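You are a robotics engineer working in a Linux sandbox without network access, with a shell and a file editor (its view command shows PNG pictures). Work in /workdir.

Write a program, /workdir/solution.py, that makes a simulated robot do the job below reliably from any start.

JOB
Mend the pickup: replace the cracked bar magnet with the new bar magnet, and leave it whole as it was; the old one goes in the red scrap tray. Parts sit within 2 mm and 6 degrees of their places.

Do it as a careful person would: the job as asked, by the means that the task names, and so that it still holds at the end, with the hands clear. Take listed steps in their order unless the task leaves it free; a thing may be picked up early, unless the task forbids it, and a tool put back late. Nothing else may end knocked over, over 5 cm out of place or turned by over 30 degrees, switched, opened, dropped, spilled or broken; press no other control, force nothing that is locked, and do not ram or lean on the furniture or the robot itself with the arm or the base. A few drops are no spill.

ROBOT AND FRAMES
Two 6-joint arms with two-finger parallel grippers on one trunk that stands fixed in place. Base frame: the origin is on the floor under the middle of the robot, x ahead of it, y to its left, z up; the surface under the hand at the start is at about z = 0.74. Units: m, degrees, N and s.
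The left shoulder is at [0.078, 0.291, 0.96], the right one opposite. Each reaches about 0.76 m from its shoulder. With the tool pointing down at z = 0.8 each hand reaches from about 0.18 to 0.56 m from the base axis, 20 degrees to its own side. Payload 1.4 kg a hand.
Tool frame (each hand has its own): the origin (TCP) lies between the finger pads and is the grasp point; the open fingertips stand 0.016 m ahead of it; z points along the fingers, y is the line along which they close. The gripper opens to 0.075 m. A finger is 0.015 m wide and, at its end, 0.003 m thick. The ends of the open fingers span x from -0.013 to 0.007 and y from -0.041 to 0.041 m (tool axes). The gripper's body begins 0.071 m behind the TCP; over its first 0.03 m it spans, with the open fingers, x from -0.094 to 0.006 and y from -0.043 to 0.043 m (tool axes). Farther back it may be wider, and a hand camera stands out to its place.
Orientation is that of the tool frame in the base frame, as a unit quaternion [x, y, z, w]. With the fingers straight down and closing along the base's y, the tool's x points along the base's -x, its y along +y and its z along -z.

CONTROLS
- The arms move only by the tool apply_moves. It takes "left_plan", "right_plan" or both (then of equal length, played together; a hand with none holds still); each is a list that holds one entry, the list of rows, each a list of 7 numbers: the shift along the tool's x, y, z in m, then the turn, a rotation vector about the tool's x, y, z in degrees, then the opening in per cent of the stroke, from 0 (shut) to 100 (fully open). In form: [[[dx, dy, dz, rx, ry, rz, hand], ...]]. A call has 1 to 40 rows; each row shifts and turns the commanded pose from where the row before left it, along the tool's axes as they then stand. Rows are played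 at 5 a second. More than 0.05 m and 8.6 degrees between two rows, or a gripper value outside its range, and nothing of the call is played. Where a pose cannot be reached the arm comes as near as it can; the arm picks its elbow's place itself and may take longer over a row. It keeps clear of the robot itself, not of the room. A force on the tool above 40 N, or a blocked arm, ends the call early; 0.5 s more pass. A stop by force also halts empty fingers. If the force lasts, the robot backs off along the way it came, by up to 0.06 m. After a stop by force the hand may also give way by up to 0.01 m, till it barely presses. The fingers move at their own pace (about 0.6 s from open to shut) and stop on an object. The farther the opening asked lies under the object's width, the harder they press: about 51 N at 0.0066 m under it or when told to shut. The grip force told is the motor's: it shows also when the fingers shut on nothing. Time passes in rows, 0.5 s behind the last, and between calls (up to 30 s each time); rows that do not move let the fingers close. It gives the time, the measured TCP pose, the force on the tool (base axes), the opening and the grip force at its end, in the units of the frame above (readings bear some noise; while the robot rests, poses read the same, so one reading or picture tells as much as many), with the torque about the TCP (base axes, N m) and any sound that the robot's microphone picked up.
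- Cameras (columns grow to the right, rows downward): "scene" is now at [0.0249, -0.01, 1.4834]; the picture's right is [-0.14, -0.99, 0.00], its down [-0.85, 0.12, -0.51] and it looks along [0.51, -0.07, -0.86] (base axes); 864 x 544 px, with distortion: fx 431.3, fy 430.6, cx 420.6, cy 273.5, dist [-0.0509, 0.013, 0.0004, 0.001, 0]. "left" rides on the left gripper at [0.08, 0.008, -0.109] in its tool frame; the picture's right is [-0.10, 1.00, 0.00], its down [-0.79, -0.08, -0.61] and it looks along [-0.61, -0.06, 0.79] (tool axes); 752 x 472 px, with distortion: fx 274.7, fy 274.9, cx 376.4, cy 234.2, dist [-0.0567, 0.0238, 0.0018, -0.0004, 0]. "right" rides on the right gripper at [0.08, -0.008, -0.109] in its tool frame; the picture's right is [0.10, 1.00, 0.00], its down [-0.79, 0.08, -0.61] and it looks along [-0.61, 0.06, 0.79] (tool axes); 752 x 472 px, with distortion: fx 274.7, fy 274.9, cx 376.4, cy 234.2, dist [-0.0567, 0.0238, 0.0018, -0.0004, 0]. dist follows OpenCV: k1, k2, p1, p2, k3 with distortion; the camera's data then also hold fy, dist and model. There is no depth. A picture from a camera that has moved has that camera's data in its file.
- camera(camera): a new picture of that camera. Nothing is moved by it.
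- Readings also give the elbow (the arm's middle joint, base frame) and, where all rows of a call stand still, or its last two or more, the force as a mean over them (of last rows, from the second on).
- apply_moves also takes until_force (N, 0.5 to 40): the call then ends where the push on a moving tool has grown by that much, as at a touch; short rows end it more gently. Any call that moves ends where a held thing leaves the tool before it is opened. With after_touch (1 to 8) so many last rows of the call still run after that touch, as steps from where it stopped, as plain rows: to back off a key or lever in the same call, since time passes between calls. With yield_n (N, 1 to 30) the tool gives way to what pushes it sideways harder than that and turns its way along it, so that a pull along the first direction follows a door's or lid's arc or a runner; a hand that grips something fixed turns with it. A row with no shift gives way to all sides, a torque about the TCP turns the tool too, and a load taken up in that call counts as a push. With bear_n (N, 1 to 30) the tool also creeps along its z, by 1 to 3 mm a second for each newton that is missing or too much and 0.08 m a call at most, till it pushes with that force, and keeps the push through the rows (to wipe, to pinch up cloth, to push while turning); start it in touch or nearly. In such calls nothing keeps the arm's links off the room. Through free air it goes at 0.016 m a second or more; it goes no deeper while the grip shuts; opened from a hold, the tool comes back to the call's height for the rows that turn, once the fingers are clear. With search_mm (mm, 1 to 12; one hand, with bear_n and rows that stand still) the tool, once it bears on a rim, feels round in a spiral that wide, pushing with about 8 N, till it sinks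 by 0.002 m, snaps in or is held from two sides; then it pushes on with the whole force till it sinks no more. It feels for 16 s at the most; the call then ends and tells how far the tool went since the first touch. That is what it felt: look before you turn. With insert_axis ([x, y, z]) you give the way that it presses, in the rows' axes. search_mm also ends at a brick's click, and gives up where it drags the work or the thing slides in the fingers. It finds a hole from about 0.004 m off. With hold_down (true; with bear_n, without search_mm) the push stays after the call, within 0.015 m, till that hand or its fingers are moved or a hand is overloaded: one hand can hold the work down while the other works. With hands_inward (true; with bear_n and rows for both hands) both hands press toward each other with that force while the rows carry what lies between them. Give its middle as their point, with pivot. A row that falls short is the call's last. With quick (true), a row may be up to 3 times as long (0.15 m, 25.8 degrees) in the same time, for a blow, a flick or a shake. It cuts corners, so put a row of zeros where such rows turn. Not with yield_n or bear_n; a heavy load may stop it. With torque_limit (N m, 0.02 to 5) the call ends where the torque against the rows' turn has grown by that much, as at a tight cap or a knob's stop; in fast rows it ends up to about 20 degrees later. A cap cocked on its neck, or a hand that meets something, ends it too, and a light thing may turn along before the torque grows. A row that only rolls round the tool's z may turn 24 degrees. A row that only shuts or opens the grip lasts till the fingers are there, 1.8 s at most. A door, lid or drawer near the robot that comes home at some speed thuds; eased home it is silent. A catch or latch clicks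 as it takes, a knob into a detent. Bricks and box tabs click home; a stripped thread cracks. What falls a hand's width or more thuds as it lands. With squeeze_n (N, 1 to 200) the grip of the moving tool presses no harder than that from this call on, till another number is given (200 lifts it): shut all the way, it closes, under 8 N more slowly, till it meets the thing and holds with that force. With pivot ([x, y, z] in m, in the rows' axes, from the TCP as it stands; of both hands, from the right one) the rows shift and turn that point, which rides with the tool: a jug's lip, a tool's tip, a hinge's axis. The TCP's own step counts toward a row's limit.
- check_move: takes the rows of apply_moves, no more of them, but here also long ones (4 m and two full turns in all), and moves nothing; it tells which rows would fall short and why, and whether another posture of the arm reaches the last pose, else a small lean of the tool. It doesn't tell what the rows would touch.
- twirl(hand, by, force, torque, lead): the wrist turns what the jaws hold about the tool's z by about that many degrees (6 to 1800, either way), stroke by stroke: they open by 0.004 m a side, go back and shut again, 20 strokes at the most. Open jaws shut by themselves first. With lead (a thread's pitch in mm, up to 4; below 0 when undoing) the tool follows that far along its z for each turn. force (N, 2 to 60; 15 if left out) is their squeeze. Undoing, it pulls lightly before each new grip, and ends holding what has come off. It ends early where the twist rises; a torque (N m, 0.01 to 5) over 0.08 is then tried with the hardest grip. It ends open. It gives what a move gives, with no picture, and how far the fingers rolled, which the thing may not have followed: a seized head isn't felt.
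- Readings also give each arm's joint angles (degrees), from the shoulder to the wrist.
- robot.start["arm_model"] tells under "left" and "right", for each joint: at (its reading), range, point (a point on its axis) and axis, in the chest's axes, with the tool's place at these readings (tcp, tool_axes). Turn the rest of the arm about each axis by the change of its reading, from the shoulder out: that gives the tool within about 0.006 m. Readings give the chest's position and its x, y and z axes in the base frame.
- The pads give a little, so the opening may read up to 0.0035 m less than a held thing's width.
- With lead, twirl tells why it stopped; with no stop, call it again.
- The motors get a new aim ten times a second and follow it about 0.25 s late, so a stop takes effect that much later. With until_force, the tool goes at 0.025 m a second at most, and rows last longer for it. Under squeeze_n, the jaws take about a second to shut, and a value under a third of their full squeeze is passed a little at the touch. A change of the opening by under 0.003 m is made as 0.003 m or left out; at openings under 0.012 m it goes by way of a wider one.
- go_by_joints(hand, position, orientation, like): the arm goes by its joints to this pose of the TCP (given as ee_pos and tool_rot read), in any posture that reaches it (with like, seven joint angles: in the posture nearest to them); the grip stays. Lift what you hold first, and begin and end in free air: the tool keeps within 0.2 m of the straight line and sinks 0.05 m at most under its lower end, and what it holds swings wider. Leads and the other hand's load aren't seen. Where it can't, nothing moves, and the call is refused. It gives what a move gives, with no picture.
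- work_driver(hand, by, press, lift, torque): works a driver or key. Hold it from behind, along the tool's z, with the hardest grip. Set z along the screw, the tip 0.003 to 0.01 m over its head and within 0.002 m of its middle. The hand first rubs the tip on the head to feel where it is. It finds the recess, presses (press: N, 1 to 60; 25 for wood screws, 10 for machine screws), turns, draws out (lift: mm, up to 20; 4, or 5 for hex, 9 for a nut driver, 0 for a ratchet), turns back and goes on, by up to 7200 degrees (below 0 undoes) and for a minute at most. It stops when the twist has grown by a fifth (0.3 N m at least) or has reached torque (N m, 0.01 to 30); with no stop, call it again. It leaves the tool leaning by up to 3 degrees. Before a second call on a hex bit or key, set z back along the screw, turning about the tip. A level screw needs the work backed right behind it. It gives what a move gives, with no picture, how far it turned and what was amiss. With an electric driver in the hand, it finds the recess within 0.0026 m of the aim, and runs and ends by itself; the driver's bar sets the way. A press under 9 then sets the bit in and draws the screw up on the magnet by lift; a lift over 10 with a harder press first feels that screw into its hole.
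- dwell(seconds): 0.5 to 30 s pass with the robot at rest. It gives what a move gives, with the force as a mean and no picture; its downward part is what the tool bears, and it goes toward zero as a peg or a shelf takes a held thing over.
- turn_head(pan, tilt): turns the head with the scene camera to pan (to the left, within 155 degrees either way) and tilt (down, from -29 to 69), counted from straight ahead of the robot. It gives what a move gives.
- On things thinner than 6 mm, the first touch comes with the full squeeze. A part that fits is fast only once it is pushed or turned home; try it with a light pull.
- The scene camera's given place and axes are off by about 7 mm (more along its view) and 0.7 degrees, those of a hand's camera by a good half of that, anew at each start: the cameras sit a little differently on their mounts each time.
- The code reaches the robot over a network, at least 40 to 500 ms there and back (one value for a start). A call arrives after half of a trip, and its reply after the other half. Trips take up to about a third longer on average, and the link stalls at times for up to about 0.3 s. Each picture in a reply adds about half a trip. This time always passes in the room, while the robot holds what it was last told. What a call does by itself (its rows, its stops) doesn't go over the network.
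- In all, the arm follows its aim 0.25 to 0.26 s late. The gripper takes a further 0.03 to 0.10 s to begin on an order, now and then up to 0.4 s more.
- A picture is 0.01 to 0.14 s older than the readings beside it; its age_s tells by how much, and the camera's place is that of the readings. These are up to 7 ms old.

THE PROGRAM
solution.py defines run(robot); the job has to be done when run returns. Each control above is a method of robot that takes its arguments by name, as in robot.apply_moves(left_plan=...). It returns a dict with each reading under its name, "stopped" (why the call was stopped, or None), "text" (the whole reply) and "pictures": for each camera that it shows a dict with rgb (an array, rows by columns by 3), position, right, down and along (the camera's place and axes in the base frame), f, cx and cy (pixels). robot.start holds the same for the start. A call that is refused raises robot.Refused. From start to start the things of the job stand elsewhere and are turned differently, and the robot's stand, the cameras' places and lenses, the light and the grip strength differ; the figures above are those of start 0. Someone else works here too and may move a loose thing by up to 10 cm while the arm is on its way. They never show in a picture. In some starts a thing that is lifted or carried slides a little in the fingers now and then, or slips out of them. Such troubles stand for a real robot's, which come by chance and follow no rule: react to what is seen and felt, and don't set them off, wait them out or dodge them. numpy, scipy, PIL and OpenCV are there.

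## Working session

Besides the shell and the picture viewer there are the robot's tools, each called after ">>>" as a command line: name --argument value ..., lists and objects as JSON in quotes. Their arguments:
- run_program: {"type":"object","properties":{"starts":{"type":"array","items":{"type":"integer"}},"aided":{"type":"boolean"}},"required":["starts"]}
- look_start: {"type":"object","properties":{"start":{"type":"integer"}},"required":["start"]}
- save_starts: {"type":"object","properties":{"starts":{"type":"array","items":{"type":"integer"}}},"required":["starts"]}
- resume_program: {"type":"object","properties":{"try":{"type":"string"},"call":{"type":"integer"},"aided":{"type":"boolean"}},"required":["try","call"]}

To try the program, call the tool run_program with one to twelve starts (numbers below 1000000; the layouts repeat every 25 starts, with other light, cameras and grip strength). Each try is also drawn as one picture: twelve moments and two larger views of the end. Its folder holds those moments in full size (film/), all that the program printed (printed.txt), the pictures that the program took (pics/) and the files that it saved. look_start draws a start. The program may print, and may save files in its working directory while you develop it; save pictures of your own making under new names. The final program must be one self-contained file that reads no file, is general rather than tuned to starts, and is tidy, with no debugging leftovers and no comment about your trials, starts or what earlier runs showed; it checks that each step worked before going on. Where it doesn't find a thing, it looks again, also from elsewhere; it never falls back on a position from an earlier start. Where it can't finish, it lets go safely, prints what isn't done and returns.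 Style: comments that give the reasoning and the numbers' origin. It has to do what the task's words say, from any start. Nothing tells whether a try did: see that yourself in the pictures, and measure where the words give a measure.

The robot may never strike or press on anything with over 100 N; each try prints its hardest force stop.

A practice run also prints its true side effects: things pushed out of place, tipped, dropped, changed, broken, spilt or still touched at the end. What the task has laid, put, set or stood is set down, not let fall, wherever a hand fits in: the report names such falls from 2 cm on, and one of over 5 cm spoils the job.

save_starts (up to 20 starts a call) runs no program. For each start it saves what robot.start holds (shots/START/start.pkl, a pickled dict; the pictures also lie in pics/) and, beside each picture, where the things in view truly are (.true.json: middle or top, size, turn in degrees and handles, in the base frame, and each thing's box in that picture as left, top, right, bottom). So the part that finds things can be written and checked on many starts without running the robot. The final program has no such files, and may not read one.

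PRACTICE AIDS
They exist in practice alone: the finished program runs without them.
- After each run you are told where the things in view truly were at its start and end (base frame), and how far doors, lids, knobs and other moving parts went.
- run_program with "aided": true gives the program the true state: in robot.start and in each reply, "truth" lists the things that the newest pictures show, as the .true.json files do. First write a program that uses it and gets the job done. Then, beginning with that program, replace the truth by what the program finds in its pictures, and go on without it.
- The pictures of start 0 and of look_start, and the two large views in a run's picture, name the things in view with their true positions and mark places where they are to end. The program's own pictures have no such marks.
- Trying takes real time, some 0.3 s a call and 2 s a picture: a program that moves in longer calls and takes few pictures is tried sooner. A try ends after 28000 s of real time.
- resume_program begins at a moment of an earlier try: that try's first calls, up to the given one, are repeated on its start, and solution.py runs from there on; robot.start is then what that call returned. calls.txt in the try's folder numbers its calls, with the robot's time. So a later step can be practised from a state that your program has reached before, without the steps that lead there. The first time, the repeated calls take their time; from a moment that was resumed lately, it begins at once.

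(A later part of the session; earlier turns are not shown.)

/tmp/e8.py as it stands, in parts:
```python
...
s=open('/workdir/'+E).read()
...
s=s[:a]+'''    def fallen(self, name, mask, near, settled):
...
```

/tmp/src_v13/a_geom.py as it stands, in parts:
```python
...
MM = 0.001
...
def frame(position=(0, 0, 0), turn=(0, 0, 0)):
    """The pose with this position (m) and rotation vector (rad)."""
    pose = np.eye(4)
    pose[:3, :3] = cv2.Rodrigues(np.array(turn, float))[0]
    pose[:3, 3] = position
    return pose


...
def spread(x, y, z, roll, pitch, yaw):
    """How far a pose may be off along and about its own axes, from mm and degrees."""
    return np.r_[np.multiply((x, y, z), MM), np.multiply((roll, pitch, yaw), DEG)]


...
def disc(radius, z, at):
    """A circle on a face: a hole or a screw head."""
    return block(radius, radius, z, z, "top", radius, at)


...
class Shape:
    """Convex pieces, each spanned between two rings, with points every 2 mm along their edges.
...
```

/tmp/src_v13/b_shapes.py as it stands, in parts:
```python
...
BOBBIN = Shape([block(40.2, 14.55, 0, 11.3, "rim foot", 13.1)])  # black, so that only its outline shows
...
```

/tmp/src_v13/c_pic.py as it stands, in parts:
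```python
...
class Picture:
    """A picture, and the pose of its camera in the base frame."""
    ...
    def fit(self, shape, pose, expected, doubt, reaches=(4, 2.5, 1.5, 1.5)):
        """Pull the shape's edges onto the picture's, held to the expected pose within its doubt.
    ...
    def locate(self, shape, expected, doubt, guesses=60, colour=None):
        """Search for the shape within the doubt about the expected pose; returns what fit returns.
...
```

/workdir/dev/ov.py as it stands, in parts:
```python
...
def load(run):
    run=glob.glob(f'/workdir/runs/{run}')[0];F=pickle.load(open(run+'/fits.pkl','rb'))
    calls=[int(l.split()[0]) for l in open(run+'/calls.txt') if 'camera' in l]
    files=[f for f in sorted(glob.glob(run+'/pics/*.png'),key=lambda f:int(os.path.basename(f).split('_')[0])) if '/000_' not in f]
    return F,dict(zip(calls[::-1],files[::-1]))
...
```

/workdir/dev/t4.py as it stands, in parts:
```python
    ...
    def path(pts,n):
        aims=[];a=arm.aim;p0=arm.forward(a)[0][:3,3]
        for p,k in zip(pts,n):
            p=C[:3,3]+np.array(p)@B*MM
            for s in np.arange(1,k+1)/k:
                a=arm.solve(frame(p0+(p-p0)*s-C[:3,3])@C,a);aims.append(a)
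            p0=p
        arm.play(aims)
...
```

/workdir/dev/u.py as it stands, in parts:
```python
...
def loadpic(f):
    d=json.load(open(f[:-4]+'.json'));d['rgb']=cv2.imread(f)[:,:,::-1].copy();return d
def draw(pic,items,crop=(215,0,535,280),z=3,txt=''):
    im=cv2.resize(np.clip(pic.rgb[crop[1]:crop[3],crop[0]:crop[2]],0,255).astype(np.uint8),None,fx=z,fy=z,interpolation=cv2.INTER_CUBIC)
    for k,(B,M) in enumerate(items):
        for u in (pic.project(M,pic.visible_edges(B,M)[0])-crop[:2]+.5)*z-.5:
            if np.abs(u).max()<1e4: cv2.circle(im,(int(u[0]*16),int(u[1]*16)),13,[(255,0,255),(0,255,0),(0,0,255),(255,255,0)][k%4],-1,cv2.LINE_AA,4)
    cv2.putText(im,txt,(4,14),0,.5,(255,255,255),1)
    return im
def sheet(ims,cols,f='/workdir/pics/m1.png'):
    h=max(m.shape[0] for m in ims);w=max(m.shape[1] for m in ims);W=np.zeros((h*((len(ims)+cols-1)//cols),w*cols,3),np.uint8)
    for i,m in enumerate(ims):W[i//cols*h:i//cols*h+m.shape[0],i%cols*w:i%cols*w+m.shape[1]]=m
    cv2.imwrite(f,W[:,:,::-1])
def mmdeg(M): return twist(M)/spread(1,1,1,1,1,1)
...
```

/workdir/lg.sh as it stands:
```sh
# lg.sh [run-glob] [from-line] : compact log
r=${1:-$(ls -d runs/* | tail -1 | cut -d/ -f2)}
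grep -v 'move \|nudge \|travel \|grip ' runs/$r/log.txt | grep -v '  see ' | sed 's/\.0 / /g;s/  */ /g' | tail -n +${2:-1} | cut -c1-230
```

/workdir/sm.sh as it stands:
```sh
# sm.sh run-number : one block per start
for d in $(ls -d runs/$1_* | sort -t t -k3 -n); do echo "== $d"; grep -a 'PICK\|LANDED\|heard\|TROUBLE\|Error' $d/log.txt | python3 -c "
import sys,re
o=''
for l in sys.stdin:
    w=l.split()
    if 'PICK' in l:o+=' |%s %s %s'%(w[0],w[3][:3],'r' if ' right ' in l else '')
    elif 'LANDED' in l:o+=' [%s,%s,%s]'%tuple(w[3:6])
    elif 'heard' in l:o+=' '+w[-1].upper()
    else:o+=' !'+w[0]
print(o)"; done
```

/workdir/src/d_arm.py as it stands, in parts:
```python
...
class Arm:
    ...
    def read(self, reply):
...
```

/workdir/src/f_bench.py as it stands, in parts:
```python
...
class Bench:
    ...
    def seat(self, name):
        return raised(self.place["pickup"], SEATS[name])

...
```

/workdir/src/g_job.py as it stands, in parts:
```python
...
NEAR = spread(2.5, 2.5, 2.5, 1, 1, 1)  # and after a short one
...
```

>>> run_program --starts '[198,222,223,246,247,248,271,199,180,181]'

```text
start 198: the program ran to its end; ended at 34 s after 10 calls; force stops 0; side effects: none; picture: runs/073_start198/film.png
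truly, at the start (base frame, m): new bar magnet middle [0.511, -0.033, 0.743], turned 159.0 degrees; pickup cover middle [0.545, 0.08, 0.779], turned -90.0 degrees; red scrap tray top [0.48, -0.187, 0.744], turned 176.0 degrees; magnet rest middle [0.475, -0.09, 0.744], turned -90.0 degrees; red scrap tray middle [0.48, -0.187, 0.752], turned 176.0 degrees
truly, at the end (base frame, m): new bar magnet middle [0.511, -0.033, 0.743], turned 159.0 degrees; wound bobbin middle [0.545, 0.08, 0.782], turned -90.0 degrees; pickup cover middle [0.545, 0.08, 0.779], turned -90.0 degrees; red scrap tray top [0.48, -0.187, 0.744], turned 176.0 degrees; pickup leaflet middle [0.709, 0.151, 0.873], turned -96.0 degrees; magnet rest middle [0.475, -0.09, 0.744], turned -90.0 degrees; red scrap tray middle [0.48, -0.187, 0.752], turned 176.0 degrees
10 the left arm would be too stre 
EXC KeyError('g')

start 222: the program ran to its end; ended at 938 s after 425 calls; force stops 0; side effects: none; picture: runs/073_start222/film.png
truly, at the start (base frame, m): new bar magnet middle [0.555, -0.051, 0.743], turned -109.0 degrees; wound bobbin middle [0.545, 0.08, 0.782], turned -90.0 degrees; pickup cover middle [0.545, 0.08, 0.779], turned -90.0 degrees; red scrap tray top [0.486, -0.184, 0.744], turned -10.0 degrees; red scrap tray middle [0.486, -0.184, 0.752], turned -10.0 degrees; magnet rest middle [0.475, -0.09, 0.744], turned -90.0 degrees; pickup leaflet middle [0.698, 0.224, 0.873], turned -91.0 degrees
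truly, at the end (base frame, m): wound bobbin middle [0.545, 0.08, 0.782], turned -90.0 degrees; pickup cover middle [0.545, 0.08, 0.779], turned -90.0 degrees; cracked bar magnet middle [0.489, -0.184, 0.747], turned 80.0 degrees; red scrap tray top [0.485, -0.184, 0.744], turned -10.0 degrees; red scrap tray middle [0.485, -0.184, 0.752], turned -10.0 degrees; magnet rest middle [0.475, -0.09, 0.744], turned -90.0 degrees
306 the left arm would be too stre 
348 the left arm would be too stre 
Done: the new magnet is in the pickup, and the cracked one is in the scrap tray.

start 223: the program ran to its end; ended at 523 s after 245 calls; force stops 0; side effects: none; picture: runs/073_start223/film.png
truly, at the start (base frame, m): new bar magnet middle [0.511, -0.033, 0.743], turned 159.0 degrees; wound bobbin middle [0.545, 0.08, 0.782], turned -90.0 degrees; pickup cover middle [0.545, 0.08, 0.779], turned -90.0 degrees; red scrap tray top [0.48, -0.187, 0.744], turned 176.0 degrees; magnet rest middle [0.475, -0.09, 0.744], turned -90.0 degrees; red scrap tray middle [0.48, -0.187, 0.752], turned 176.0 degrees; pickup leaflet middle [0.709, 0.151, 0.873], turned -96.0 degrees
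truly, at the end (base frame, m): wound bobbin middle [0.545, 0.08, 0.782], turned -90.0 degrees; pickup cover middle [0.545, 0.08, 0.779], turned -90.0 degrees; cracked bar magnet middle [0.474, -0.188, 0.747], turned -4.0 degrees; red scrap tray top [0.48, -0.187, 0.744], turned 176.0 degrees; red scrap tray middle [0.48, -0.187, 0.752], turned 176.0 degrees; magnet rest middle [0.475, -0.09, 0.744], turned -90.0 degrees
Done: the new magnet is in the pickup, and the cracked one is in the scrap tray.

start 246: the program ran to its end; ended at 437 s after 244 calls; force stops 0; side effects: none; picture: runs/073_start246/film.png
truly, at the start (base frame, m): new bar magnet middle [0.467, 0.058, 0.743], turned -72.0 degrees; wound bobbin middle [0.545, 0.08, 0.782], turned -90.0 degrees; pickup cover middle [0.545, 0.08, 0.779], turned -90.0 degrees; red scrap tray top [0.498, -0.187, 0.744], turned 0.0 degrees; magnet rest middle [0.475, -0.09, 0.744], turned -90.0 degrees; red scrap tray middle [0.498, -0.187, 0.752], turned 0.0 degrees
truly, at the end (base frame, m): wound bobbin middle [0.545, 0.08, 0.782], turned -90.0 degrees; pickup cover middle [0.545, 0.08, 0.779], turned -89.0 degrees; cracked bar magnet middle [0.499, -0.188, 0.747], turned 90.0 degrees; red scrap tray top [0.498, -0.187, 0.744], turned 0.0 degrees; red scrap tray middle [0.498, -0.187, 0.752], turned 0.0 degrees; magnet rest middle [0.475, -0.09, 0.744], turned -90.0 degrees
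Done: the new magnet is in the pickup, and the cracked one is in the scrap tray.

start 247: the program ran to its end; ended at 618 s after 321 calls; force stops 0; side effects: none; picture: runs/073_start247/film.png
truly, at the start (base frame, m): new bar magnet middle [0.555, -0.051, 0.743], turned -109.0 degrees; wound bobbin middle [0.545, 0.08, 0.782], turned -90.0 degrees; pickup cover middle [0.545, 0.08, 0.779], turned -90.0 degrees; red scrap tray top [0.486, -0.184, 0.744], turned -10.0 degrees; magnet rest middle [0.475, -0.09, 0.744], turned -90.0 degrees; red scrap tray middle [0.486, -0.184, 0.752], turned -10.0 degrees; pickup leaflet middle [0.698, 0.224, 0.873], turned -91.0 degrees
truly, at the end (base frame, m): wound bobbin middle [0.545, 0.08, 0.782], turned -90.0 degrees; pickup cover middle [0.545, 0.08, 0.779], turned -89.0 degrees; cracked bar magnet middle [0.495, -0.183, 0.747], turned 80.0 degrees; red scrap tray top [0.486, -0.184, 0.744], turned -10.0 degrees; red scrap tray middle [0.486, -0.184, 0.752], turned -10.0 degrees; magnet rest middle [0.475, -0.09, 0.744], turned -90.0 degrees
Done: the new magnet is in the pickup, and the cracked one is in the scrap tray.

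start 248: the program ran to its end; ended at 479 s after 259 calls; force stops 0; side effects: none; picture: runs/073_start248/film.png
truly, at the start (base frame, m): new bar magnet middle [0.511, -0.033, 0.743], turned 159.0 degrees; pickup cover middle [0.545, 0.08, 0.779], turned -90.0 degrees; red scrap tray top [0.48, -0.187, 0.744], turned 176.0 degrees; magnet rest middle [0.475, -0.09, 0.744], turned -90.0 degrees; red scrap tray middle [0.48, -0.187, 0.752], turned 176.0 degrees; pickup leaflet middle [0.709, 0.151, 0.873], turned -96.0 degrees
truly, at the end (base frame, m): wound bobbin middle [0.546, 0.08, 0.782], turned -90.0 degrees; pickup cover middle [0.545, 0.08, 0.779], turned -89.0 degrees; cracked bar magnet middle [0.476, -0.188, 0.747], turned 85.0 degrees; red scrap tray top [0.48, -0.187, 0.744], turned 176.0 degrees; red scrap tray middle [0.48, -0.187, 0.752], turned 176.0 degrees; magnet rest middle [0.475, -0.09, 0.744], turned -90.0 degrees
Done: the new magnet is in the pickup, and the cracked one is in the scrap tray.

start 271: the program ran to its end; ended at 473 s after 263 calls; force stops 0; side effects: none; picture: runs/073_start271/film.png
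truly, at the start (base frame, m): new bar magnet middle [0.467, 0.058, 0.743], turned -72.0 degrees; wound bobbin middle [0.545, 0.08, 0.782], turned -90.0 degrees; pickup cover middle [0.545, 0.08, 0.779], turned -90.0 degrees; red scrap tray top [0.498, -0.187, 0.744], turned 0.0 degrees; magnet rest middle [0.475, -0.09, 0.744], turned -90.0 degrees; red scrap tray middle [0.498, -0.187, 0.752], turned 0.0 degrees
truly, at the end (base frame, m): wound bobbin middle [0.546, 0.08, 0.782], turned -90.0 degrees; pickup cover middle [0.545, 0.08, 0.779], turned -89.0 degrees; cracked bar magnet middle [0.501, -0.187, 0.747], turned 0.0 degrees; red scrap tray top [0.498, -0.188, 0.744], turned 0.0 degrees; red scrap tray middle [0.498, -0.188, 0.752], turned 0.0 degrees; magnet rest middle [0.475, -0.09, 0.744], turned -90.0 degrees
Done: the new magnet is in the pickup, and the cracked one is in the scrap tray.

start 199: the program ran to its end; ended at 490 s after 251 calls; force stops 0; side effects: none; picture: runs/073_start199/film.png
truly, at the start (base frame, m): new bar magnet middle [0.381, 0.037, 0.743], turned -127.0 degrees; wound bobbin middle [0.435, 0.124, 0.782], turned -45.0 degrees; pickup cover middle [0.435, 0.124, 0.779], turned -45.0 degrees; red scrap tray top [0.647, -0.074, 0.744], turned -45.0 degrees; pickup leaflet middle [0.417, 0.378, 0.873], turned -43.0 degrees; magnet rest middle [0.506, -0.046, 0.744], turned -45.0 degrees; red scrap tray middle [0.647, -0.074, 0.752], turned -45.0 degrees
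truly, at the end (base frame, m): wound bobbin middle [0.435, 0.123, 0.782], turned -45.0 degrees; pickup cover middle [0.435, 0.124, 0.779], turned -45.0 degrees; cracked bar magnet middle [0.654, -0.072, 0.747], turned -135.0 degrees; red scrap tray top [0.647, -0.074, 0.744], turned -45.0 degrees; pickup leaflet middle [0.417, 0.378, 0.873], turned -43.0 degrees
Done: the new magnet is in the pickup, and the cracked one is in the scrap tray.

start 180: the program ran to its end; ended at 512 s after 268 calls; force stops 0; side effects: none; picture: runs/073_start180/film.png
truly, at the start (base frame, m): new bar magnet middle [0.401, 0.052, 0.743], turned 112.0 degrees; wound bobbin middle [0.545, 0.18, 0.782], turned -90.0 degrees; pickup cover middle [0.545, 0.18, 0.779], turned -90.0 degrees; red scrap tray top [0.555, -0.11, 0.744], turned -90.0 degrees; magnet rest middle [0.475, 0.01, 0.744], turned -90.0 degrees; red scrap tray middle [0.555, -0.11, 0.752], turned -90.0 degrees; pickup leaflet middle [0.748, 0.276, 0.873], turned -90.0 degrees
truly, at the end (base frame, m): wound bobbin middle [0.546, 0.181, 0.782], turned -90.0 degrees; pickup cover middle [0.545, 0.18, 0.779], turned -90.0 degrees; cracked bar magnet middle [0.561, -0.108, 0.747], turned 1.0 degrees; red scrap tray top [0.557, -0.11, 0.744], turned -90.0 degrees
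Done: the new magnet is in the pickup, and the cracked one is in the scrap tray.

start 181: the program ran to its end; ended at 736 s after 464 calls; force stops 0; side effects: none; picture: runs/073_start181/film.png
truly, at the start (base frame, m): new bar magnet middle [0.35, 0.196, 0.743], turned 58.0 degrees; wound bobbin middle [0.495, 0.18, 0.782], turned -90.0 degrees; pickup cover middle [0.495, 0.18, 0.779], turned -90.0 degrees; red scrap tray top [0.505, -0.11, 0.744], turned -90.0 degrees; magnet rest middle [0.425, 0.01, 0.744], turned -90.0 degrees; red scrap tray middle [0.505, -0.11, 0.752], turned -90.0 degrees; pickup leaflet middle [0.66, 0.283, 0.873], turned -94.0 degrees
truly, at the end (base frame, m): new bar magnet middle [0.495, 0.18, 0.773], turned -91.0 degrees; wound bobbin middle [0.543, 0.178, 0.754], turned -93.0 degrees; pickup cover middle [0.495, 0.18, 0.779], turned -90.0 degrees; cracked bar magnet middle [0.51, -0.108, 0.747], turned 0.0 degrees; red scrap tray top [0.505, -0.11, 0.744], turned -90.0 degrees
99 the cracked magnet has been mo  taken in another wa
Done: the new magnet is in the pickup, and the cracked one is in the scrap tray.
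```

```bash
cd /workdir && sh sm.sh 073; sh lg.sh 073_start181 | awk '$1>=160' | cut -c1-190 | grep -v ODD
```

```text
== runs/073_start180
 |4 cov  POP |37 bob  |68 cra  |93 cra r |128 new  [-0.0,-0.3,0.4] |165 bob  [0.5,0.3,-1.7] |204 cov  [1.5,2.3,19.8] [-0.6,-0.1,1.2] SNAP
== runs/073_start181
 |4 cov  POP |35 bob  |69 cra  |95 cra r !99 |104 cra r |137 new  [0.3,0.2,0.2] |179 bob  [-2.1,-0.8,5.7] [0.4,0.2,5.7] [-1.3,-0.3,5.5] [1.2,-0.2,5.3] [-0.9,-0.6,5.2] [-0.2,-0.7,5.2] [0.6,0.3,5.2] [-2.4,0.4,1.5] |326 cov  [1.2,3.9,24.2] [-0.9,3.5,25.6] [4.5,2.2,20.9] [-4.1,0.8,15.1] [0.3,3.5,9.6] [1.5,10.3,7.8] [-0.1,-0.0,1.6] SNAP
== runs/073_start198
 |4 cov  !10 !KeyError:
== runs/073_start199
 |4 cov  POP |34 bob  |62 cra  |89 cra r |122 new  [0.8,-0.2,-0.1] |163 bob  [0.8,-0.2,0.1] |197 cov  [1.6,1.3,1.3] SNAP
== runs/073_start222
 |4 cov  POP |44 bob  |83 cra  |120 cra r |151 new r |184 new  [-0.6,0.5,0.0] |235 bob  [-0.0,0.7,0.7] |283 cov  !306 |322 cov  !348 |366 cov  [0.5,0.4,1.3] SNAP
== runs/073_start223
 |4 cov  POP |36 bob  |67 cra  |97 cra r |128 new  [-0.5,-0.2,0.0] |167 bob  [-0.5,-0.1,-0.3] |201 cov  [0.2,-0.0,0.2] SNAP
== runs/073_start246
 |4 cov  POP |35 bob  |62 cra  |87 cra r |124 new  [-0.7,-0.4,0.0] |155 bob  [-0.1,0.8,0.1] |194 cov  [0.6,0.3,1.2] SNAP
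== runs/073_start247
 |4 cov  POP |47 bob  |82 cra  |116 cra r |150 new r |178 new  [-0.2,-0.3,-0.2] |222 bob  [-0.7,0.1,0.3] |262 cov  [0.0,0.1,0.7] SNAP
== runs/073_start248
 |4 cov  POP |38 bob  |63 cra  |87 cra r |123 new  [0.1,0.5,0.2] |171 bob  [0.6,0.8,-0.1] |212 cov  [0.3,0.2,0.2] SNAP
== runs/073_start271
 |4 cov  POP |43 bob  |71 cra  |96 cra r |128 new  [-0.0,-0.0,0.5] |173 bob  [0.8,0.0,-0.8] |219 cov  [0.2,0.2,1.0] SNAP
171 338 steer -1.2 -1.5 h25 y-0.2 | 0.5 -0.2 h21 y-0.2 | 0.8 0.6 h13 y0 | -0.8 0.4 h4 y0.3 | 2.9 -0.1 h12 y0.1 | -0.9 0.1 h8 y-0.1 | -0.8 0.1 h8 y-0.1 m0.76 tilt 0.1 1 elbow 74
175 344 LANDED 0.3 0.2 0.2 -1.8 0.6 0 
179 350 in seat new magnet 0.65
179 350 TRANSFER bobbin -> pickup
179 350 PICK bobbin left lean 10 ends False off 0 way 0 at 490.8 345.1 740 0 0 -89.2
188 362 steer -3 -0.7 h23 y-0 | -1.5 -0.1 h18 y0.2 | -0.2 0.3 h5 y-0.2 m0.77 tilt -0.6 1.5 elbow 88
196 375 INSERT
199 381 SLID 1.7 -0.3 -2.3 0.1 -1.6 -0.2 0.80 
201 384 SLID 1.3 -0.1 0 -0 1.7 -0.1 0.77 
205 388 steer -0.1 -3.1 h24 y-0.3 | -1 0.2 h22 y0.5 | -0.1 0.7 h12 y0 m0.75 tilt 2.3 0.9 elbow 73
208 393 LANDED -2.1 -0.8 5.7 -0.7 2.4 -0.1 
221 407 steer -1.8 2.6 h25 y0.3 | -0.6 0.4 h21 y-0 | 0.4 -0.9 h11 y-0.2 | -0.3 -1.2 h8 y-0.3 | 0.1 0.4 h4 y0.1 m0.76 tilt 0.4 0.8 elbow 75
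225 413 LANDED 0.4 0.2 5.7 0.9 -0.2 0 
227 416 SLID 0 -0 -0.1 -0 1.7 0.1 0.78 
236 426 steer 0.8 -0.6 h25 y-0.5 | -1.4 0.2 h18 y-0 | -0.9 0.1 h13 y0 | 0.4 0.4 h6 y0 m0.73 tilt 0.3 0.9 elbow 76
239 430 LANDED -1.3 -0.3 5.5 -0 0.1 0.5 
248 439 steer -0.7 0.7 h25 y-0.2 | -2.1 -0.5 h15 y-0.2 | 0.3 -0.4 h11 y0 m0.75 tilt 0.1 0.6 elbow 76
252 446 LANDED 1.2 -0.2 5.3 1.5 -0.3 0.5 
254 448 SLID -0 -0 -0.1 0 1.7 0.1 0.76 
265 460 steer 1.6 0.4 h24 y-0.3 | -0.6 0.5 h21 y0.2 | -2.7 -0.1 h10 y0.7 | 0.7 -0.5 h5 y-0.1 | 0.7 -0.3 h5 y-0.4 m0.73 tilt 0.2 1.1 elbow 77
269 466 LANDED -0.9 -0.6 5.2 -0 -0 0.2 
271 469 SLID -0 -0 0 0.1 1.6 0 0.74 
290 490 steer -1.5 0.5 h25 y-0.3 | -1.1 0.6 h22 y0.1 | -1.1 0.1 h18 y0.3 | 0.9 -0 h9 y-0.4 | -1 -0.3 h5 y0.2 | 1 -0.3 h4 y-0.1 | 1.4 -0.6 h13 y-0.2 | -1.5 -0.9 h9 y-0.2 | -0.7 0.4 h7 y-0.2 m
294 496 LANDED -0.2 -0.7 5.2 1 0 0.5 
305 508 steer 0.2 -0.7 h24 y-0.2 | -1.6 0.7 h17 y-0.1 | -0.9 0.6 h12 y0.1 | 0.5 0.3 h9 y0.1 m0.68 tilt 0.5 0.6 elbow 77
308 512 LANDED 0.6 0.3 5.2 0.4 0.4 0.2 
317 522 steer 0 -0.9 h23 y0.1 | -1.7 0.1 h16 y0.2 | -0.6 0.2 h11 y0.2 m0.70 tilt 0.4 0.9 elbow 77
322 531 LANDED -2.4 0.4 1.5 1.6 0.1 0.2 
326 536 in seat bobbin 0.51
326 536 TRANSFER cover -> pickup
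326 536 PICK cover left lean 10 ends False off 0 way 0 at 406.4 303.6 740 0 0 -89.6
335 549 steer 0.2 0.1 h20 y-0.1 | -0.9 0.3 h12 y-0.2 | 0.7 0.2 h7 y0.3 m0.75 tilt 0.5 3.5 elbow 110
343 560 INSERT
352 574 steer -0.9 -0.7 h25 y-0.1 | -1.1 0.9 h15 y-0.1 | 0.1 0.7 h10 y0 m0.70 tilt 0.9 1.6 elbow 69
354 576 LANDED 1.2 3.9 24.2 -0.8 1 0.1 
356 579 SLID -0.1 -0 -1.3 0.1 3.8 0 0.56 
367 591 steer -3.3 -1.9 h27 y0.2 | -1 0.3 h25 y-0.2 | -0.2 0.7 h15 y0.2 | 1 0.6 h10 y0.2 | 0.2 0.7 h7 y0.1 m0.73 tilt 0.6 -0.2 elbow 75
369 593 LANDED -0.9 3.5 25.6 1.4 0.4 0.1 
380 606 steer 1 -1.6 h24 y-0.1 | -0.8 -0.3 h21 y0.1 | -2.2 0.6 h10 y0.3 | -0.6 -0.4 h8 y0.2 m0.72 tilt -0.1 1.7 elbow 72
384 612 LANDED 4.5 2.2 20.9 1.2 -0.9 -0.2 
386 615 SLID -9.2 -0 -0 0.1 -1.9 0.1 0.58 
395 625 steer -0.3 1.1 h26 y-0.1 | -2.9 1.3 h17 y0.1 | -0 0.1 h15 y-0.2 | -0.1 0.3 h2 y0.1 m0.74 tilt 0 1.4 elbow 73
399 631 LANDED -4.1 0.8 15.1 0.2 1.1 0.3 
401 634 SLID -0 -0 -1 0.1 1.2 -0 0.46 
412 648 steer 0.7 2.1 h25 y-0.3 | -2.1 0.7 h21 y-0.2 | -0.9 -1.5 h18 y0.1 | -1.2 -0.4 h15 y0.1 | 0 0.7 h5 y0.2 m0.66 tilt 0.5 0.9 elbow 72
418 658 LANDED 0.3 3.5 9.6 1.2 0.2 0.3 
420 660 SLID -0.4 -0.5 -2.7 0.1 5.5 0.4 0.50 
429 670 steer -0.1 -1 h23 y-0.4 | -2 0.8 h14 y0.3 | 0.6 -0.8 h11 y0.4 | 0.3 -0.5 h5 y-0 m0.69 tilt 0.4 1.8 elbow 73
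434 679 LANDED 1.5 10.3 7.8 1.1 -0 -0.6 
447 694 steer -1.7 -0.7 h25 y0.3 | -2 1.2 h23 y0.4 | -0 1.5 h19 y0.2 | -0 0.4 h16 y0.1 | 0.5 -0.6 h6 y-0.1 m0.71 tilt 0.1 1 elbow 73
453 704 LANDED -0.1 -0 1.6 0.6 0.2 -0 
456 718 heard: snap
461 728 in seat cover 0.75
464 736 SURVEY body 0 0 0; pickup 508 186 -90; leaflet 608 312 -95; tray 523 -112 -90; rest 435 8 -88; new magnet 508 186 -90; bobbin 508 186 -90; cover 508 186 -90; sill 517 183 -90
464 736 END cpu 79
```

```bash
cd /workdir && python3 dev/ov.py 073_start181 5 1.25 177 179 193 199 208 225 310 322 326 345 2>&1 | tail -3; grep -a '' runs/073_start181/log.txt | awk '$1>=188 && $1<=199' | sed 's/\.0 / /g;s/  */ /g' | cut -c1-170; grep camera runs/073_start181/calls.txt | awk '$1>=174 && $1<=212 || $1>=305 && $1<=350 {printf "%s ",$1}'
```

```text
    p=Picture(loadpic(files[c]));im=draw(p,[],cr,z,f'{c} '+' '.join('%s %.2f'%(f[1],f[4]) for f in fs))
                      ~~~~~^^^
KeyError: 177
188 362 steer -3 -0.7 h23 y-0 | -1.5 -0.1 h18 y0.2 | -0.2 0.3 h5 y-0.2 m0.77 tilt -0.6 1.5 elbow 88
189 365 nudge -4.4 -0.8 -10.3 | 0.6 -1.5 0.2 left -1.3 1.9 -0.9 | 0.5 -0.9 0 F 0.2 1.5 1.5
190 367 nudge 0.9 2.2 -5.4 | 0.5 -0.9 0 left -1.1 -0.2 -2.5 | 0.5 0.2 -0.2 F 1.4 -0.3 5.6
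191 369 nudge -1.1 -0.2 -7 | 0.5 0.2 -0.2 left -1 -0.4 -7 | 0.4 0.8 -0.1 F 2.1 -1.2 7.1
192 371 grip 0 -> 28.6
194 373 see bobbin 0.63 -1.1 0.3 -0 -0.1 0.9 -0.1
195 375 move 0 0 20 | -0 -0 0 left -1.4 -0.4 2.4 | -0.2 0.5 -0 F 0.7 -0.8 -1.5
196 375 INSERT
196 375 travel left err 13.6 8 2.8 0.8 -0.1 -0.5
199 381 SLID 1.7 -0.3 -2.3 0.1 -1.6 -0.2 0.80 
199 381 see P1 0.81 -0.1 -0.5 2 -0.3 -0.7 0.1
175 179 182 184 186 188 194 196 199 201 203 205 208 210 211 305 308 310 311 313 315 317 322 326 329 331 333 335 338 341 343 346 348 350 
```

```bash
cd /workdir && python3 dev/ov.py 073_start181 5 1.25 179 188 194 199 208 225 310 322 326 346 2>&1 | tail -3
```

```text
(no output)
```

View /workdir/pics/m1.png

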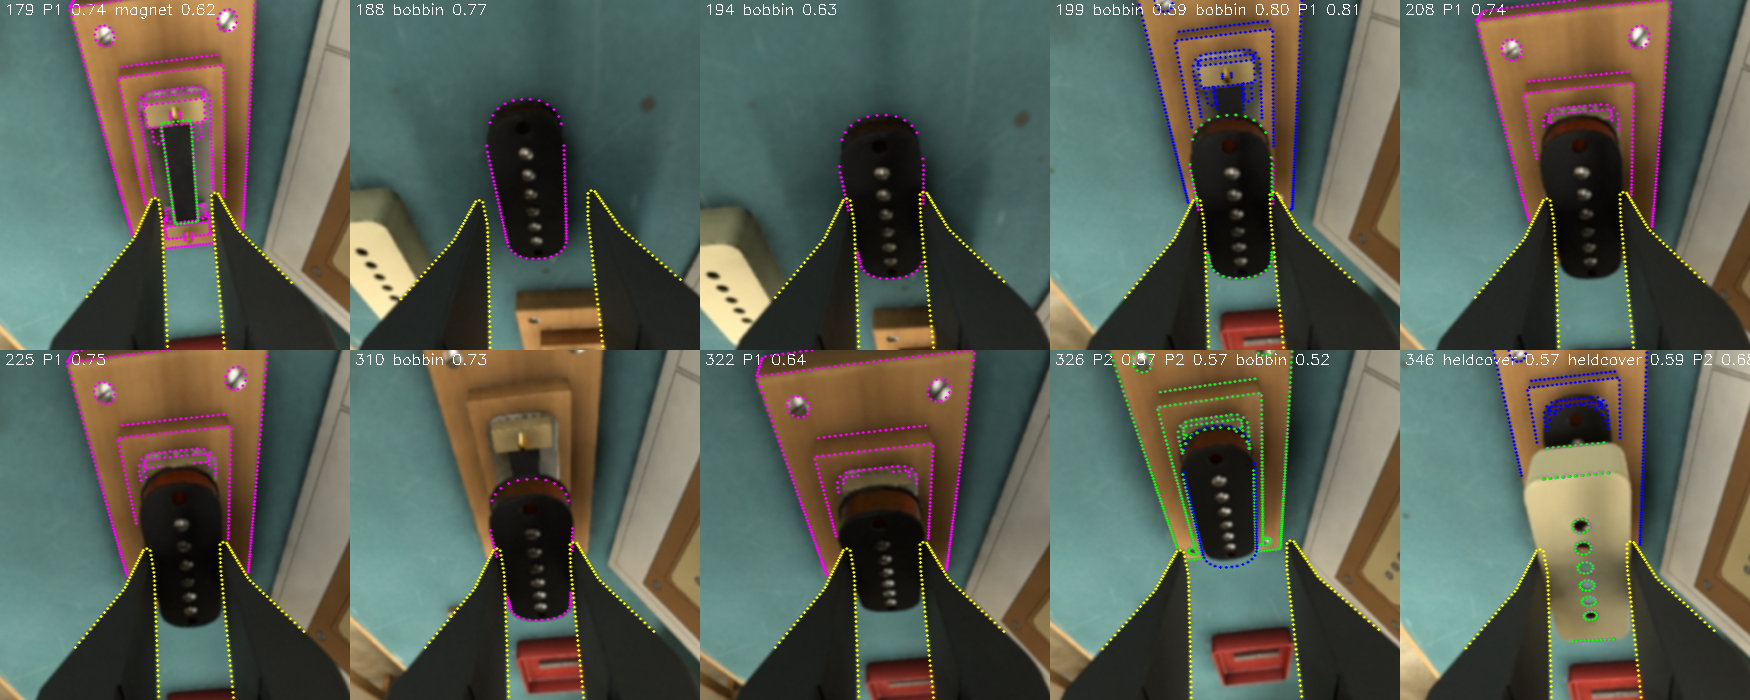

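```bash
cd /workdir && cat src/b_shapes.py | sed -n 1,66p | grep -n -i -A6 'bobbin =\|HELD_COVER =' | head -40; cat > dev/j3.py <<'E'
import glob,re,collections,numpy as np
tries=collections.Counter();seat=collections.defaultdict(list)
for run in sorted(glob.glob('/workdir/runs/05[467]_*')+glob.glob('/workdir/runs/06[169]_*')+glob.glob('/workdir/runs/07[03]_*')):
    name=None;S=[];L=[]
    for l in open(run+'/log.txt',errors='ignore'):
        w=l.split()
        if 'PICK' in l:name=w[3];S=[];L=[]
        elif 'SLID' in l:S.append([float(x) for x in w[3:9]])
        elif 'LANDED' in l:L.append([float(x) for x in w[3:9]])
        elif 'in seat' in l and L:
            tries[name,len(L)]+=1;seat[name].append(float(w[-1]))
            if name=='bobbin' and (S or abs(L[-1][2])>1.2):
                t=np.sum(S,0) if S else np.zeros(6)
                print(run[14:],'n%d'%len(S),'slid x %.1f z %.1f r %.1f'%(t[0],t[2],t[4]),'| tries',len(L),'landed x %.1f z %.1f r %.1f'%(L[-1][0],L[-1][2],L[-1][4]),w[-1])
            L=[]
print(sorted(tries.items()))
for n in seat:print(n,len(seat[n]),np.sort(seat[n])[:12],np.median(seat[n]))
E
python3 dev/j3.py
```

```text
11:BOBBIN = Shape([block(40.2, 14.55, 0, 11.3, "rim foot", 13.1)])  # black, so that only its outline shows
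12-COVER = Shape([block(43.6, 18, 0, 22, "top foot side", 6.3), *(disc(3.1, 22, (9.86 * (k - 2.5), 0)) for k in range(6))])
13-# The thin cover narrows in a grip, so there only its holes and its ends tell where it is.
14:HELD_COVER = Shape([block(43.6, 18, 0, 22, "", 6.3), *COVER.pieces[1:],
15-                    *(block(0, 11, 0, 22, "top foot hollow", at=(43.6 * i, 0)) for i in ENDS)])
16-# Upside down it shows its rim, and its holes between its walls.
17-OPEN_COVER = Shape([block(43.6, 18, 0, 22, "top foot side hollow", 6.3), *walls(42.4, 16.8, 22),
18-                    *(disc(3.1, 1, (9.86 * (k - 2.5), 0)) for k in range(6))])
19-TRAY_OUTLINE = Shape([(ring(63.8, 42.8, 0, 5.5), ring(65, 45, 22, 7.9), "rim foot side hollow")])
20-TRAY = Shape([*TRAY_OUTLINE.pieces, block(62, 42.3, 23.5, 23.5, "top", 6), *walls(62.8, 42, 22)])
054_start103 n1 slid x 0.1 z -2.0 r -2.2 | tries 1 landed x -0.5 z -0.1 r 0.2 0.94
054_start104 n1 slid x -0.1 z -1.8 r 2.2 | tries 1 landed x 0.8 z 0.6 r -0.4 0.96
054_start109 n1 slid x 1.2 z -1.4 r -0.8 | tries 2 landed x 0.6 z -0.9 r 0.5 0.99
056_start115 n1 slid x 1.3 z -1.5 r -0.9 | tries 1 landed x 0.8 z -1.2 r 0.7 0.96
056_start121 n1 slid x 0.1 z -3.9 r -1.6 | tries 1 landed x -0.4 z 0.3 r 0.1 0.94
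056_start122 n1 slid x 2.2 z -1.2 r -0.5 | tries 1 landed x 0.4 z -0.3 r -0.5 0.90
056_start123 n1 slid x 1.5 z -1.2 r -0.6 | tries 1 landed x 0.7 z -1.1 r 0.9 0.92
057_start127 n1 slid x 1.2 z -1.6 r -1.0 | tries 1 landed x 0.5 z -1.6 r 0.3 0.92
061_start140 n1 slid x 1.7 z -1.6 r -1.2 | tries 1 landed x 0.9 z -1.3 r 0.7 0.87
066_start173 n1 slid x 2.7 z -2.2 r -1.3 | tries 1 landed x 1.9 z -1.9 r -0.1 0.83
066_start197 n1 slid x 2.0 z -1.2 r -0.6 | tries 1 landed x 0.5 z -0.5 r -0.2 0.89
069_start158 n1 slid x 1.9 z -2.1 r -1.5 | tries 2 landed x 1.3 z -2.1 r 0.6 0.82
069_start159 n1 slid x 1.6 z -2.0 r -1.3 | tries 1 landed x 0.9 z -1.9 r 0.4 0.89
069_start163 n1 slid x 0.1 z -2.3 r -1.5 | tries 1 landed x -0.7 z 0.1 r 0.5 0.97
069_start164 n1 slid x 0.1 z -2.1 r -1.6 | tries 1 landed x 0.2 z 0.1 r 0.1 0.86
070_start169 n1 slid x 1.5 z -1.3 r -0.7 | tries 1 landed x 0.4 z -1.4 r 0.8 0.84
070_start174 n1 slid x 0.1 z -3.3 r -3.3 | tries 1 landed x 0.0 z -0.1 r -0.0 0.95
070_start179 n1 slid x 0.1 z -1.9 r -1.4 | tries 1 landed x -0.2 z -0.1 r 1.1 0.92
070_start221 n1 slid x 2.4 z -1.2 r -0.8 | tries 1 landed x 0.9 z -0.7 r 0.6 0.86
073_start180 n1 slid x 1.4 z -1.5 r -1.4 | tries 1 landed x 0.5 z -1.7 r -0.3 0.90
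073_start181 n5 slid x 3.0 z -2.5 r 5.1 | tries 8 landed x -2.4 z 1.5 r 0.1 0.51
073_start271 n1 slid x 2.0 z -1.3 r -1.0 | tries 1 landed x 0.8 z -0.8 r 0.8 0.85
[(('bobbin', 1), 86), (('bobbin', 2), 4), (('bobbin', 8), 1), (('cover', 1), 82), (('cover', 2), 6), (('cover', 3), 2), (('cover', 7), 1), (('new', 1), 87), (('new', 2), 5)]
new 92 [0.33 0.5  0.51 0.53 0.55 0.57 0.58 0.58 0.58 0.6  0.61 0.61] 0.69
bobbin 91 [0.51 0.8  0.8  0.81 0.82 0.82 0.83 0.83 0.83 0.84 0.85 0.85] 0.93
cover 91 [0.71 0.75 0.77 0.78 0.79 0.81 0.81 0.81 0.81 0.82 0.82 0.82] 0.9
```

```bash
cd /workdir && sed -n 1,10p src/b_shapes.py; grep -n -A8 '^def disc\|^def block' src/*.py | cut -c1-170 | head -30; cat > dev/j4.py <<'E'
exec(open('/workdir/dev/ov.py').read().split("if __name__")[0])
def held_seq(run):
    """(call, fit record) of the first fit of the held bobbin in each picture of the last insertion"""
    F,files=load(run);L=open(glob.glob('/workdir/runs/'+run)[0]+'/log.txt',errors='ignore').read().split('\n')
    t=[int(l.split()[0]) for l in L if 'TRANSFER bobbin -> pickup' in l][-1]
    i=[int(l.split()[0]) for l in L if 'INSERT' in l and int(l.split()[0])>t][0]
    e=[int(l.split()[0]) for l in L if 'LANDED' in l and int(l.split()[0])>i][0]
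    return F,files,i,e
if __name__=='__main__':
    ims=[]
    for run in '073_start181 066_start173 070_start221 069_start159 070_start174 056_start121'.split():
        F,files,i,e=held_seq(run)
        f=[f for f in F if f[0] and int(f[0].split('_')[0])==i-2 and f[1]=='bobbin'][-1]
        hold=inv(f[5])@f[3]
        for c in i-2,min(c for c in files if c>i):
            p=Picture(loadpic(files[c]),np.eye(4));p.rgb=255*(p.rgb/255)**.6
            ims.append(draw(p,[(Shape([disc(2.4,12,(9.86*(k-2.5),0)) for k in range(6)]),hold)] if c==i-2 else [],(335,120,425,280),3.2,run[9:]+' %d'%c))
    sheet(ims,6)
E
python3 dev/j4.py
```

```text
# All sizes were measured in hand-camera pictures. A thing's frame lies in the middle of its
# underside, with x along its length.
BOARD = [block(70, 34.8, 0, 14.8, "top foot side"), block(47, 20.8, 16, 27.4, "top foot"),
         *(disc(3.9, 15.9, (59.2 * i, 24 * j)) for i in ENDS for j in ENDS)]
BASEPLATE = [block(40.7, 14.9, 28, 29.3, "top", 5.7),
             *(block(4.9, 11.9, 29.5, 36, "top foot side", at=(33.7 * i, 0)) for i in ENDS),  # spacers
             *(block(1.9, 1.9, 36, 43, "side", 1.9, (34.6 * i, 0)) for i in ENDS),  # pins
             *(block(4.9, 1.75, 29.5, 32.8, "top", at=(23.9 * i, 8.65 * j)) for i in ENDS for j in ENDS)]
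BARE_BOARD = Shape(BOARD)
MAGNET = Shape([block(27.65, 6.15, 0.35, 5.65, "rim foot side")])  # the outline of a 56 x 12 x 6 bar with eased edges
src/a_geom.py:98:def block(half_x, half_y, bottom, top, edges, radius=0, at=(0, 0)):
src/a_geom.py-99-    """An upright piece of a shape; edges names those of its edges that show well."""
src/a_geom.py-100-    return ring(half_x, half_y, bottom, radius, at), ring(half_x, half_y, top, radius, at), edges
src/a_geom.py-101-
src/a_geom.py-102-
src/a_geom.py:103:def disc(radius, z, at):
src/a_geom.py-104-    """A circle on a face: a hole or a screw head."""
src/a_geom.py-105-    return block(radius, radius, z, z, "top", radius, at)
src/a_geom.py-106-
src/a_geom.py-107-
src/a_geom.py-108-def walls(half_x, half_y, height):
src/a_geom.py-109-    """Four thin walls, which hide things and are kept clear of, but have no edges to look for."""
src/a_geom.py-110-    return [piece for i in ENDS for piece in (block(0.8, half_y, 0, height, "", at=(half_x * i, 0)),
src/a_geom.py-111-                                              block(half_x, 0.8, 0, height, "", at=(0, half_y * i)))]
```

View /workdir/pics/m1.png

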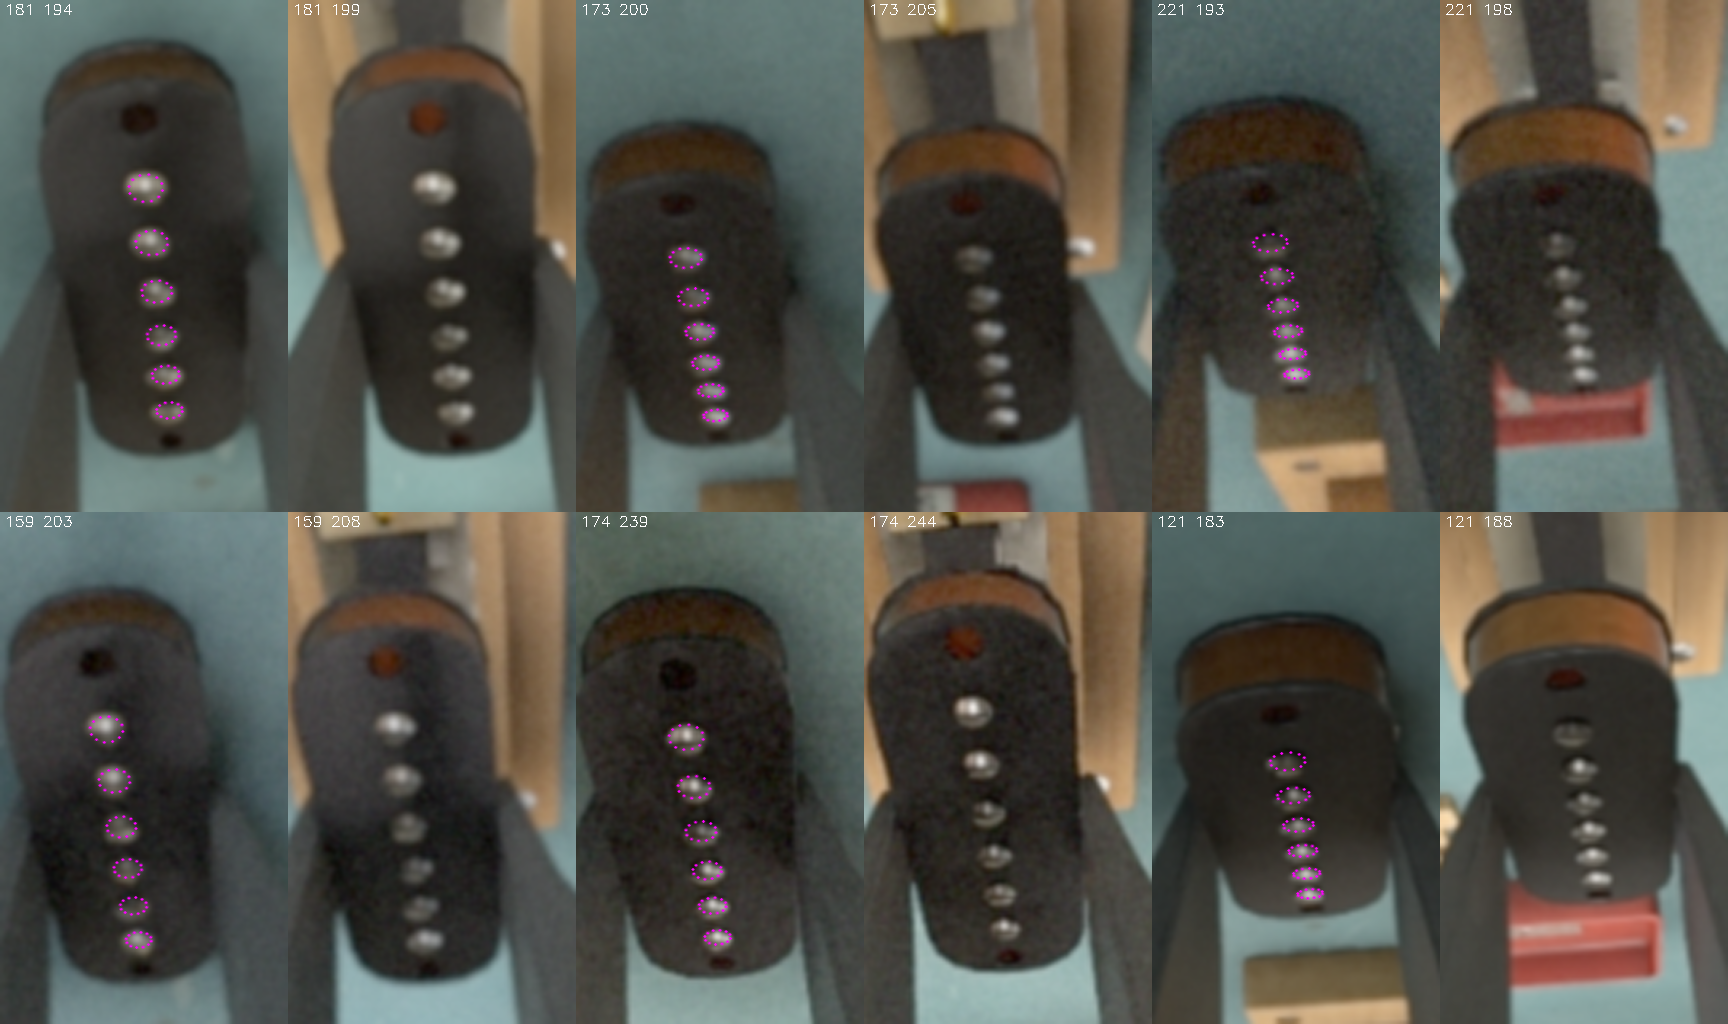

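```bash
cd /workdir && cat > dev/j5.py <<'E'
exec(open('/workdir/dev/j4.py').read().split("if __name__")[0])
runs=sorted(os.path.basename(r) for p in ('05[467]','06[169]','07[03]') for r in glob.glob(f'/workdir/runs/{p}_*'))
D=[]
for run in runs:
    try:F,files,i,e=held_seq(run)
    except Exception:continue
    L=open('/workdir/runs/'+run+'/log.txt',errors='ignore').read().split('\n')
    landed=np.array([float(x) for x in [l for l in L if 'LANDED' in l and int(l.split()[0])==e][0].split()[3:9]])
    seq=[]
    for c in sorted(files):
        fs=[f for f in F if f[0] and int(f[0].split('_')[0])==c]
        if i-3<=c<e and fs:seq.append((c,files[c],fs[0][5],[(x,P,m) for x,P,m in fs[0][6][:1]],fs[0] if fs[0][1]=='bobbin' else None))
    fl=[f for f in F if f[0] and int(f[0].split('_')[0])==e][0]
    old=inv(fl[5])@fl[6][1][1]
    ok=not any('LANDED' in l and e<int(l.split()[0])<e+22 for l in L)
    D.append((run,i,seq,landed,old,ok))
pickle.dump(D,open('/tmp/bob.pkl','wb'));print(len(D),sum(d[5] for d in D),[ (s[0],s[4] is not None) for s in D[0][2]],D[0][1])
E
python3 dev/j5.py; cat > dev/j6.py <<'E'
exec(open('/workdir/dev/u.py').read())
from multiprocessing import Pool
D=pickle.load(open('/tmp/bob.pkl','rb'))
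slide=spread(1.5,.25,1.5,.4,1.5,.4)
def poles(r,z):return [disc(r,z,(9.86*(k-2.5),0)) for k in range(6)]
M={'old':BOBBIN,'p':Shape([*BOBBIN.pieces,*poles(2.4,12)])}
for a in sys.argv[1:]:
    if ',' in a:M[a]=Shape([*BOBBIN.pieces,*poles(*map(float,a.split(',')))])
def one(a):
    (run,i,seq,landed,old,ok),key=a;S=M[key];hold=None;n=0;ms=[];first=True
    for c,file,cam,front,f in seq:
        p=Picture(loadpic(file),cam);p.in_front=[(Shape(x),P,m) for x,P,m in front]
        if hold is None:
            if f is None:continue
            pose,m=p.locate(S,f[2],slide*(2,2,.067,1,1,1),40);hold=inv(cam)@pose;ms.append(m);continue
        close=c>i and not first
        if c>i:first=False
        pose=start=cam@hold;match=p.fit(S,pose,pose,.02*NEAR,(1.5,))[1]
        for doubt,g,margin in [(np.minimum(2*slide,spread(.25,.25,3,3,3,.4)),15,.08),(3*slide,45,.15)]:
            slid,better=p.locate(S,start,doubt,g)
            if (slid-start)[2,3]>.5*MM:slid,better=p.locate(S,start,slide*(3,3,.1,3,3,3),g)
            if better>max(match+margin,.62 if close else .45):pose,match=slid,better;n+=1
            if close or match>.68:break
        hold=inv(cam)@pose;ms.append(match)
    l=landed*spread(1,1,1,1,1,1)
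    return np.r_[mmdeg(frame(l[:3],l[3:])@inv(old)@hold),n,np.median(ms),min(ms)]
if __name__=='__main__':
    for key in sys.argv[1:]:
        with Pool(2) as P:R=np.array(P.map(one,[(d,key) for d in D]))
        ok=np.array([d[5] for d in D])
        print(key,'mean',R[ok].mean(0),'\n   sd',R[ok].std(0))
        for d,r in zip(D,R):
            if key!='old' and (not d[5] or abs(r[0])>1.1 or abs(r[2])>1 or r[6]):print('  ',d[0],int(d[5]),r[[0,2,4,6,7,8]],'was',d[3][[0,2]])
E
time python3 dev/j6.py old p
```

```text
Traceback (most recent call last):
  File "/workdir/dev/j5.py", line 1, in <module>
    exec(open('/workdir/dev/j4.py').read().split("if __name__")[0])
    ~~~~^^^^^^^^^^^^^^^^^^^^^^^^^^^^^^^^^^^^^^^^^^^^^^^^^^^^^^^^^^^
  File "<string>", line 1
    exec(open('/workdir/dev/ov.py').read().split("
                                                 ^
SyntaxError: unterminated string literal (detected at line 1)
Traceback (most recent call last):
  File "/workdir/dev/j6.py", line 3, in <module>
    D=pickle.load(open('/tmp/bob.pkl','rb'))
                  ~~~~^^^^^^^^^^^^^^^^^^^^^
FileNotFoundError: [Errno 2] No such file or directory: '/tmp/bob.pkl'

real	0m0.394s
user	0m0.521s
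sys	0m0.043s
```

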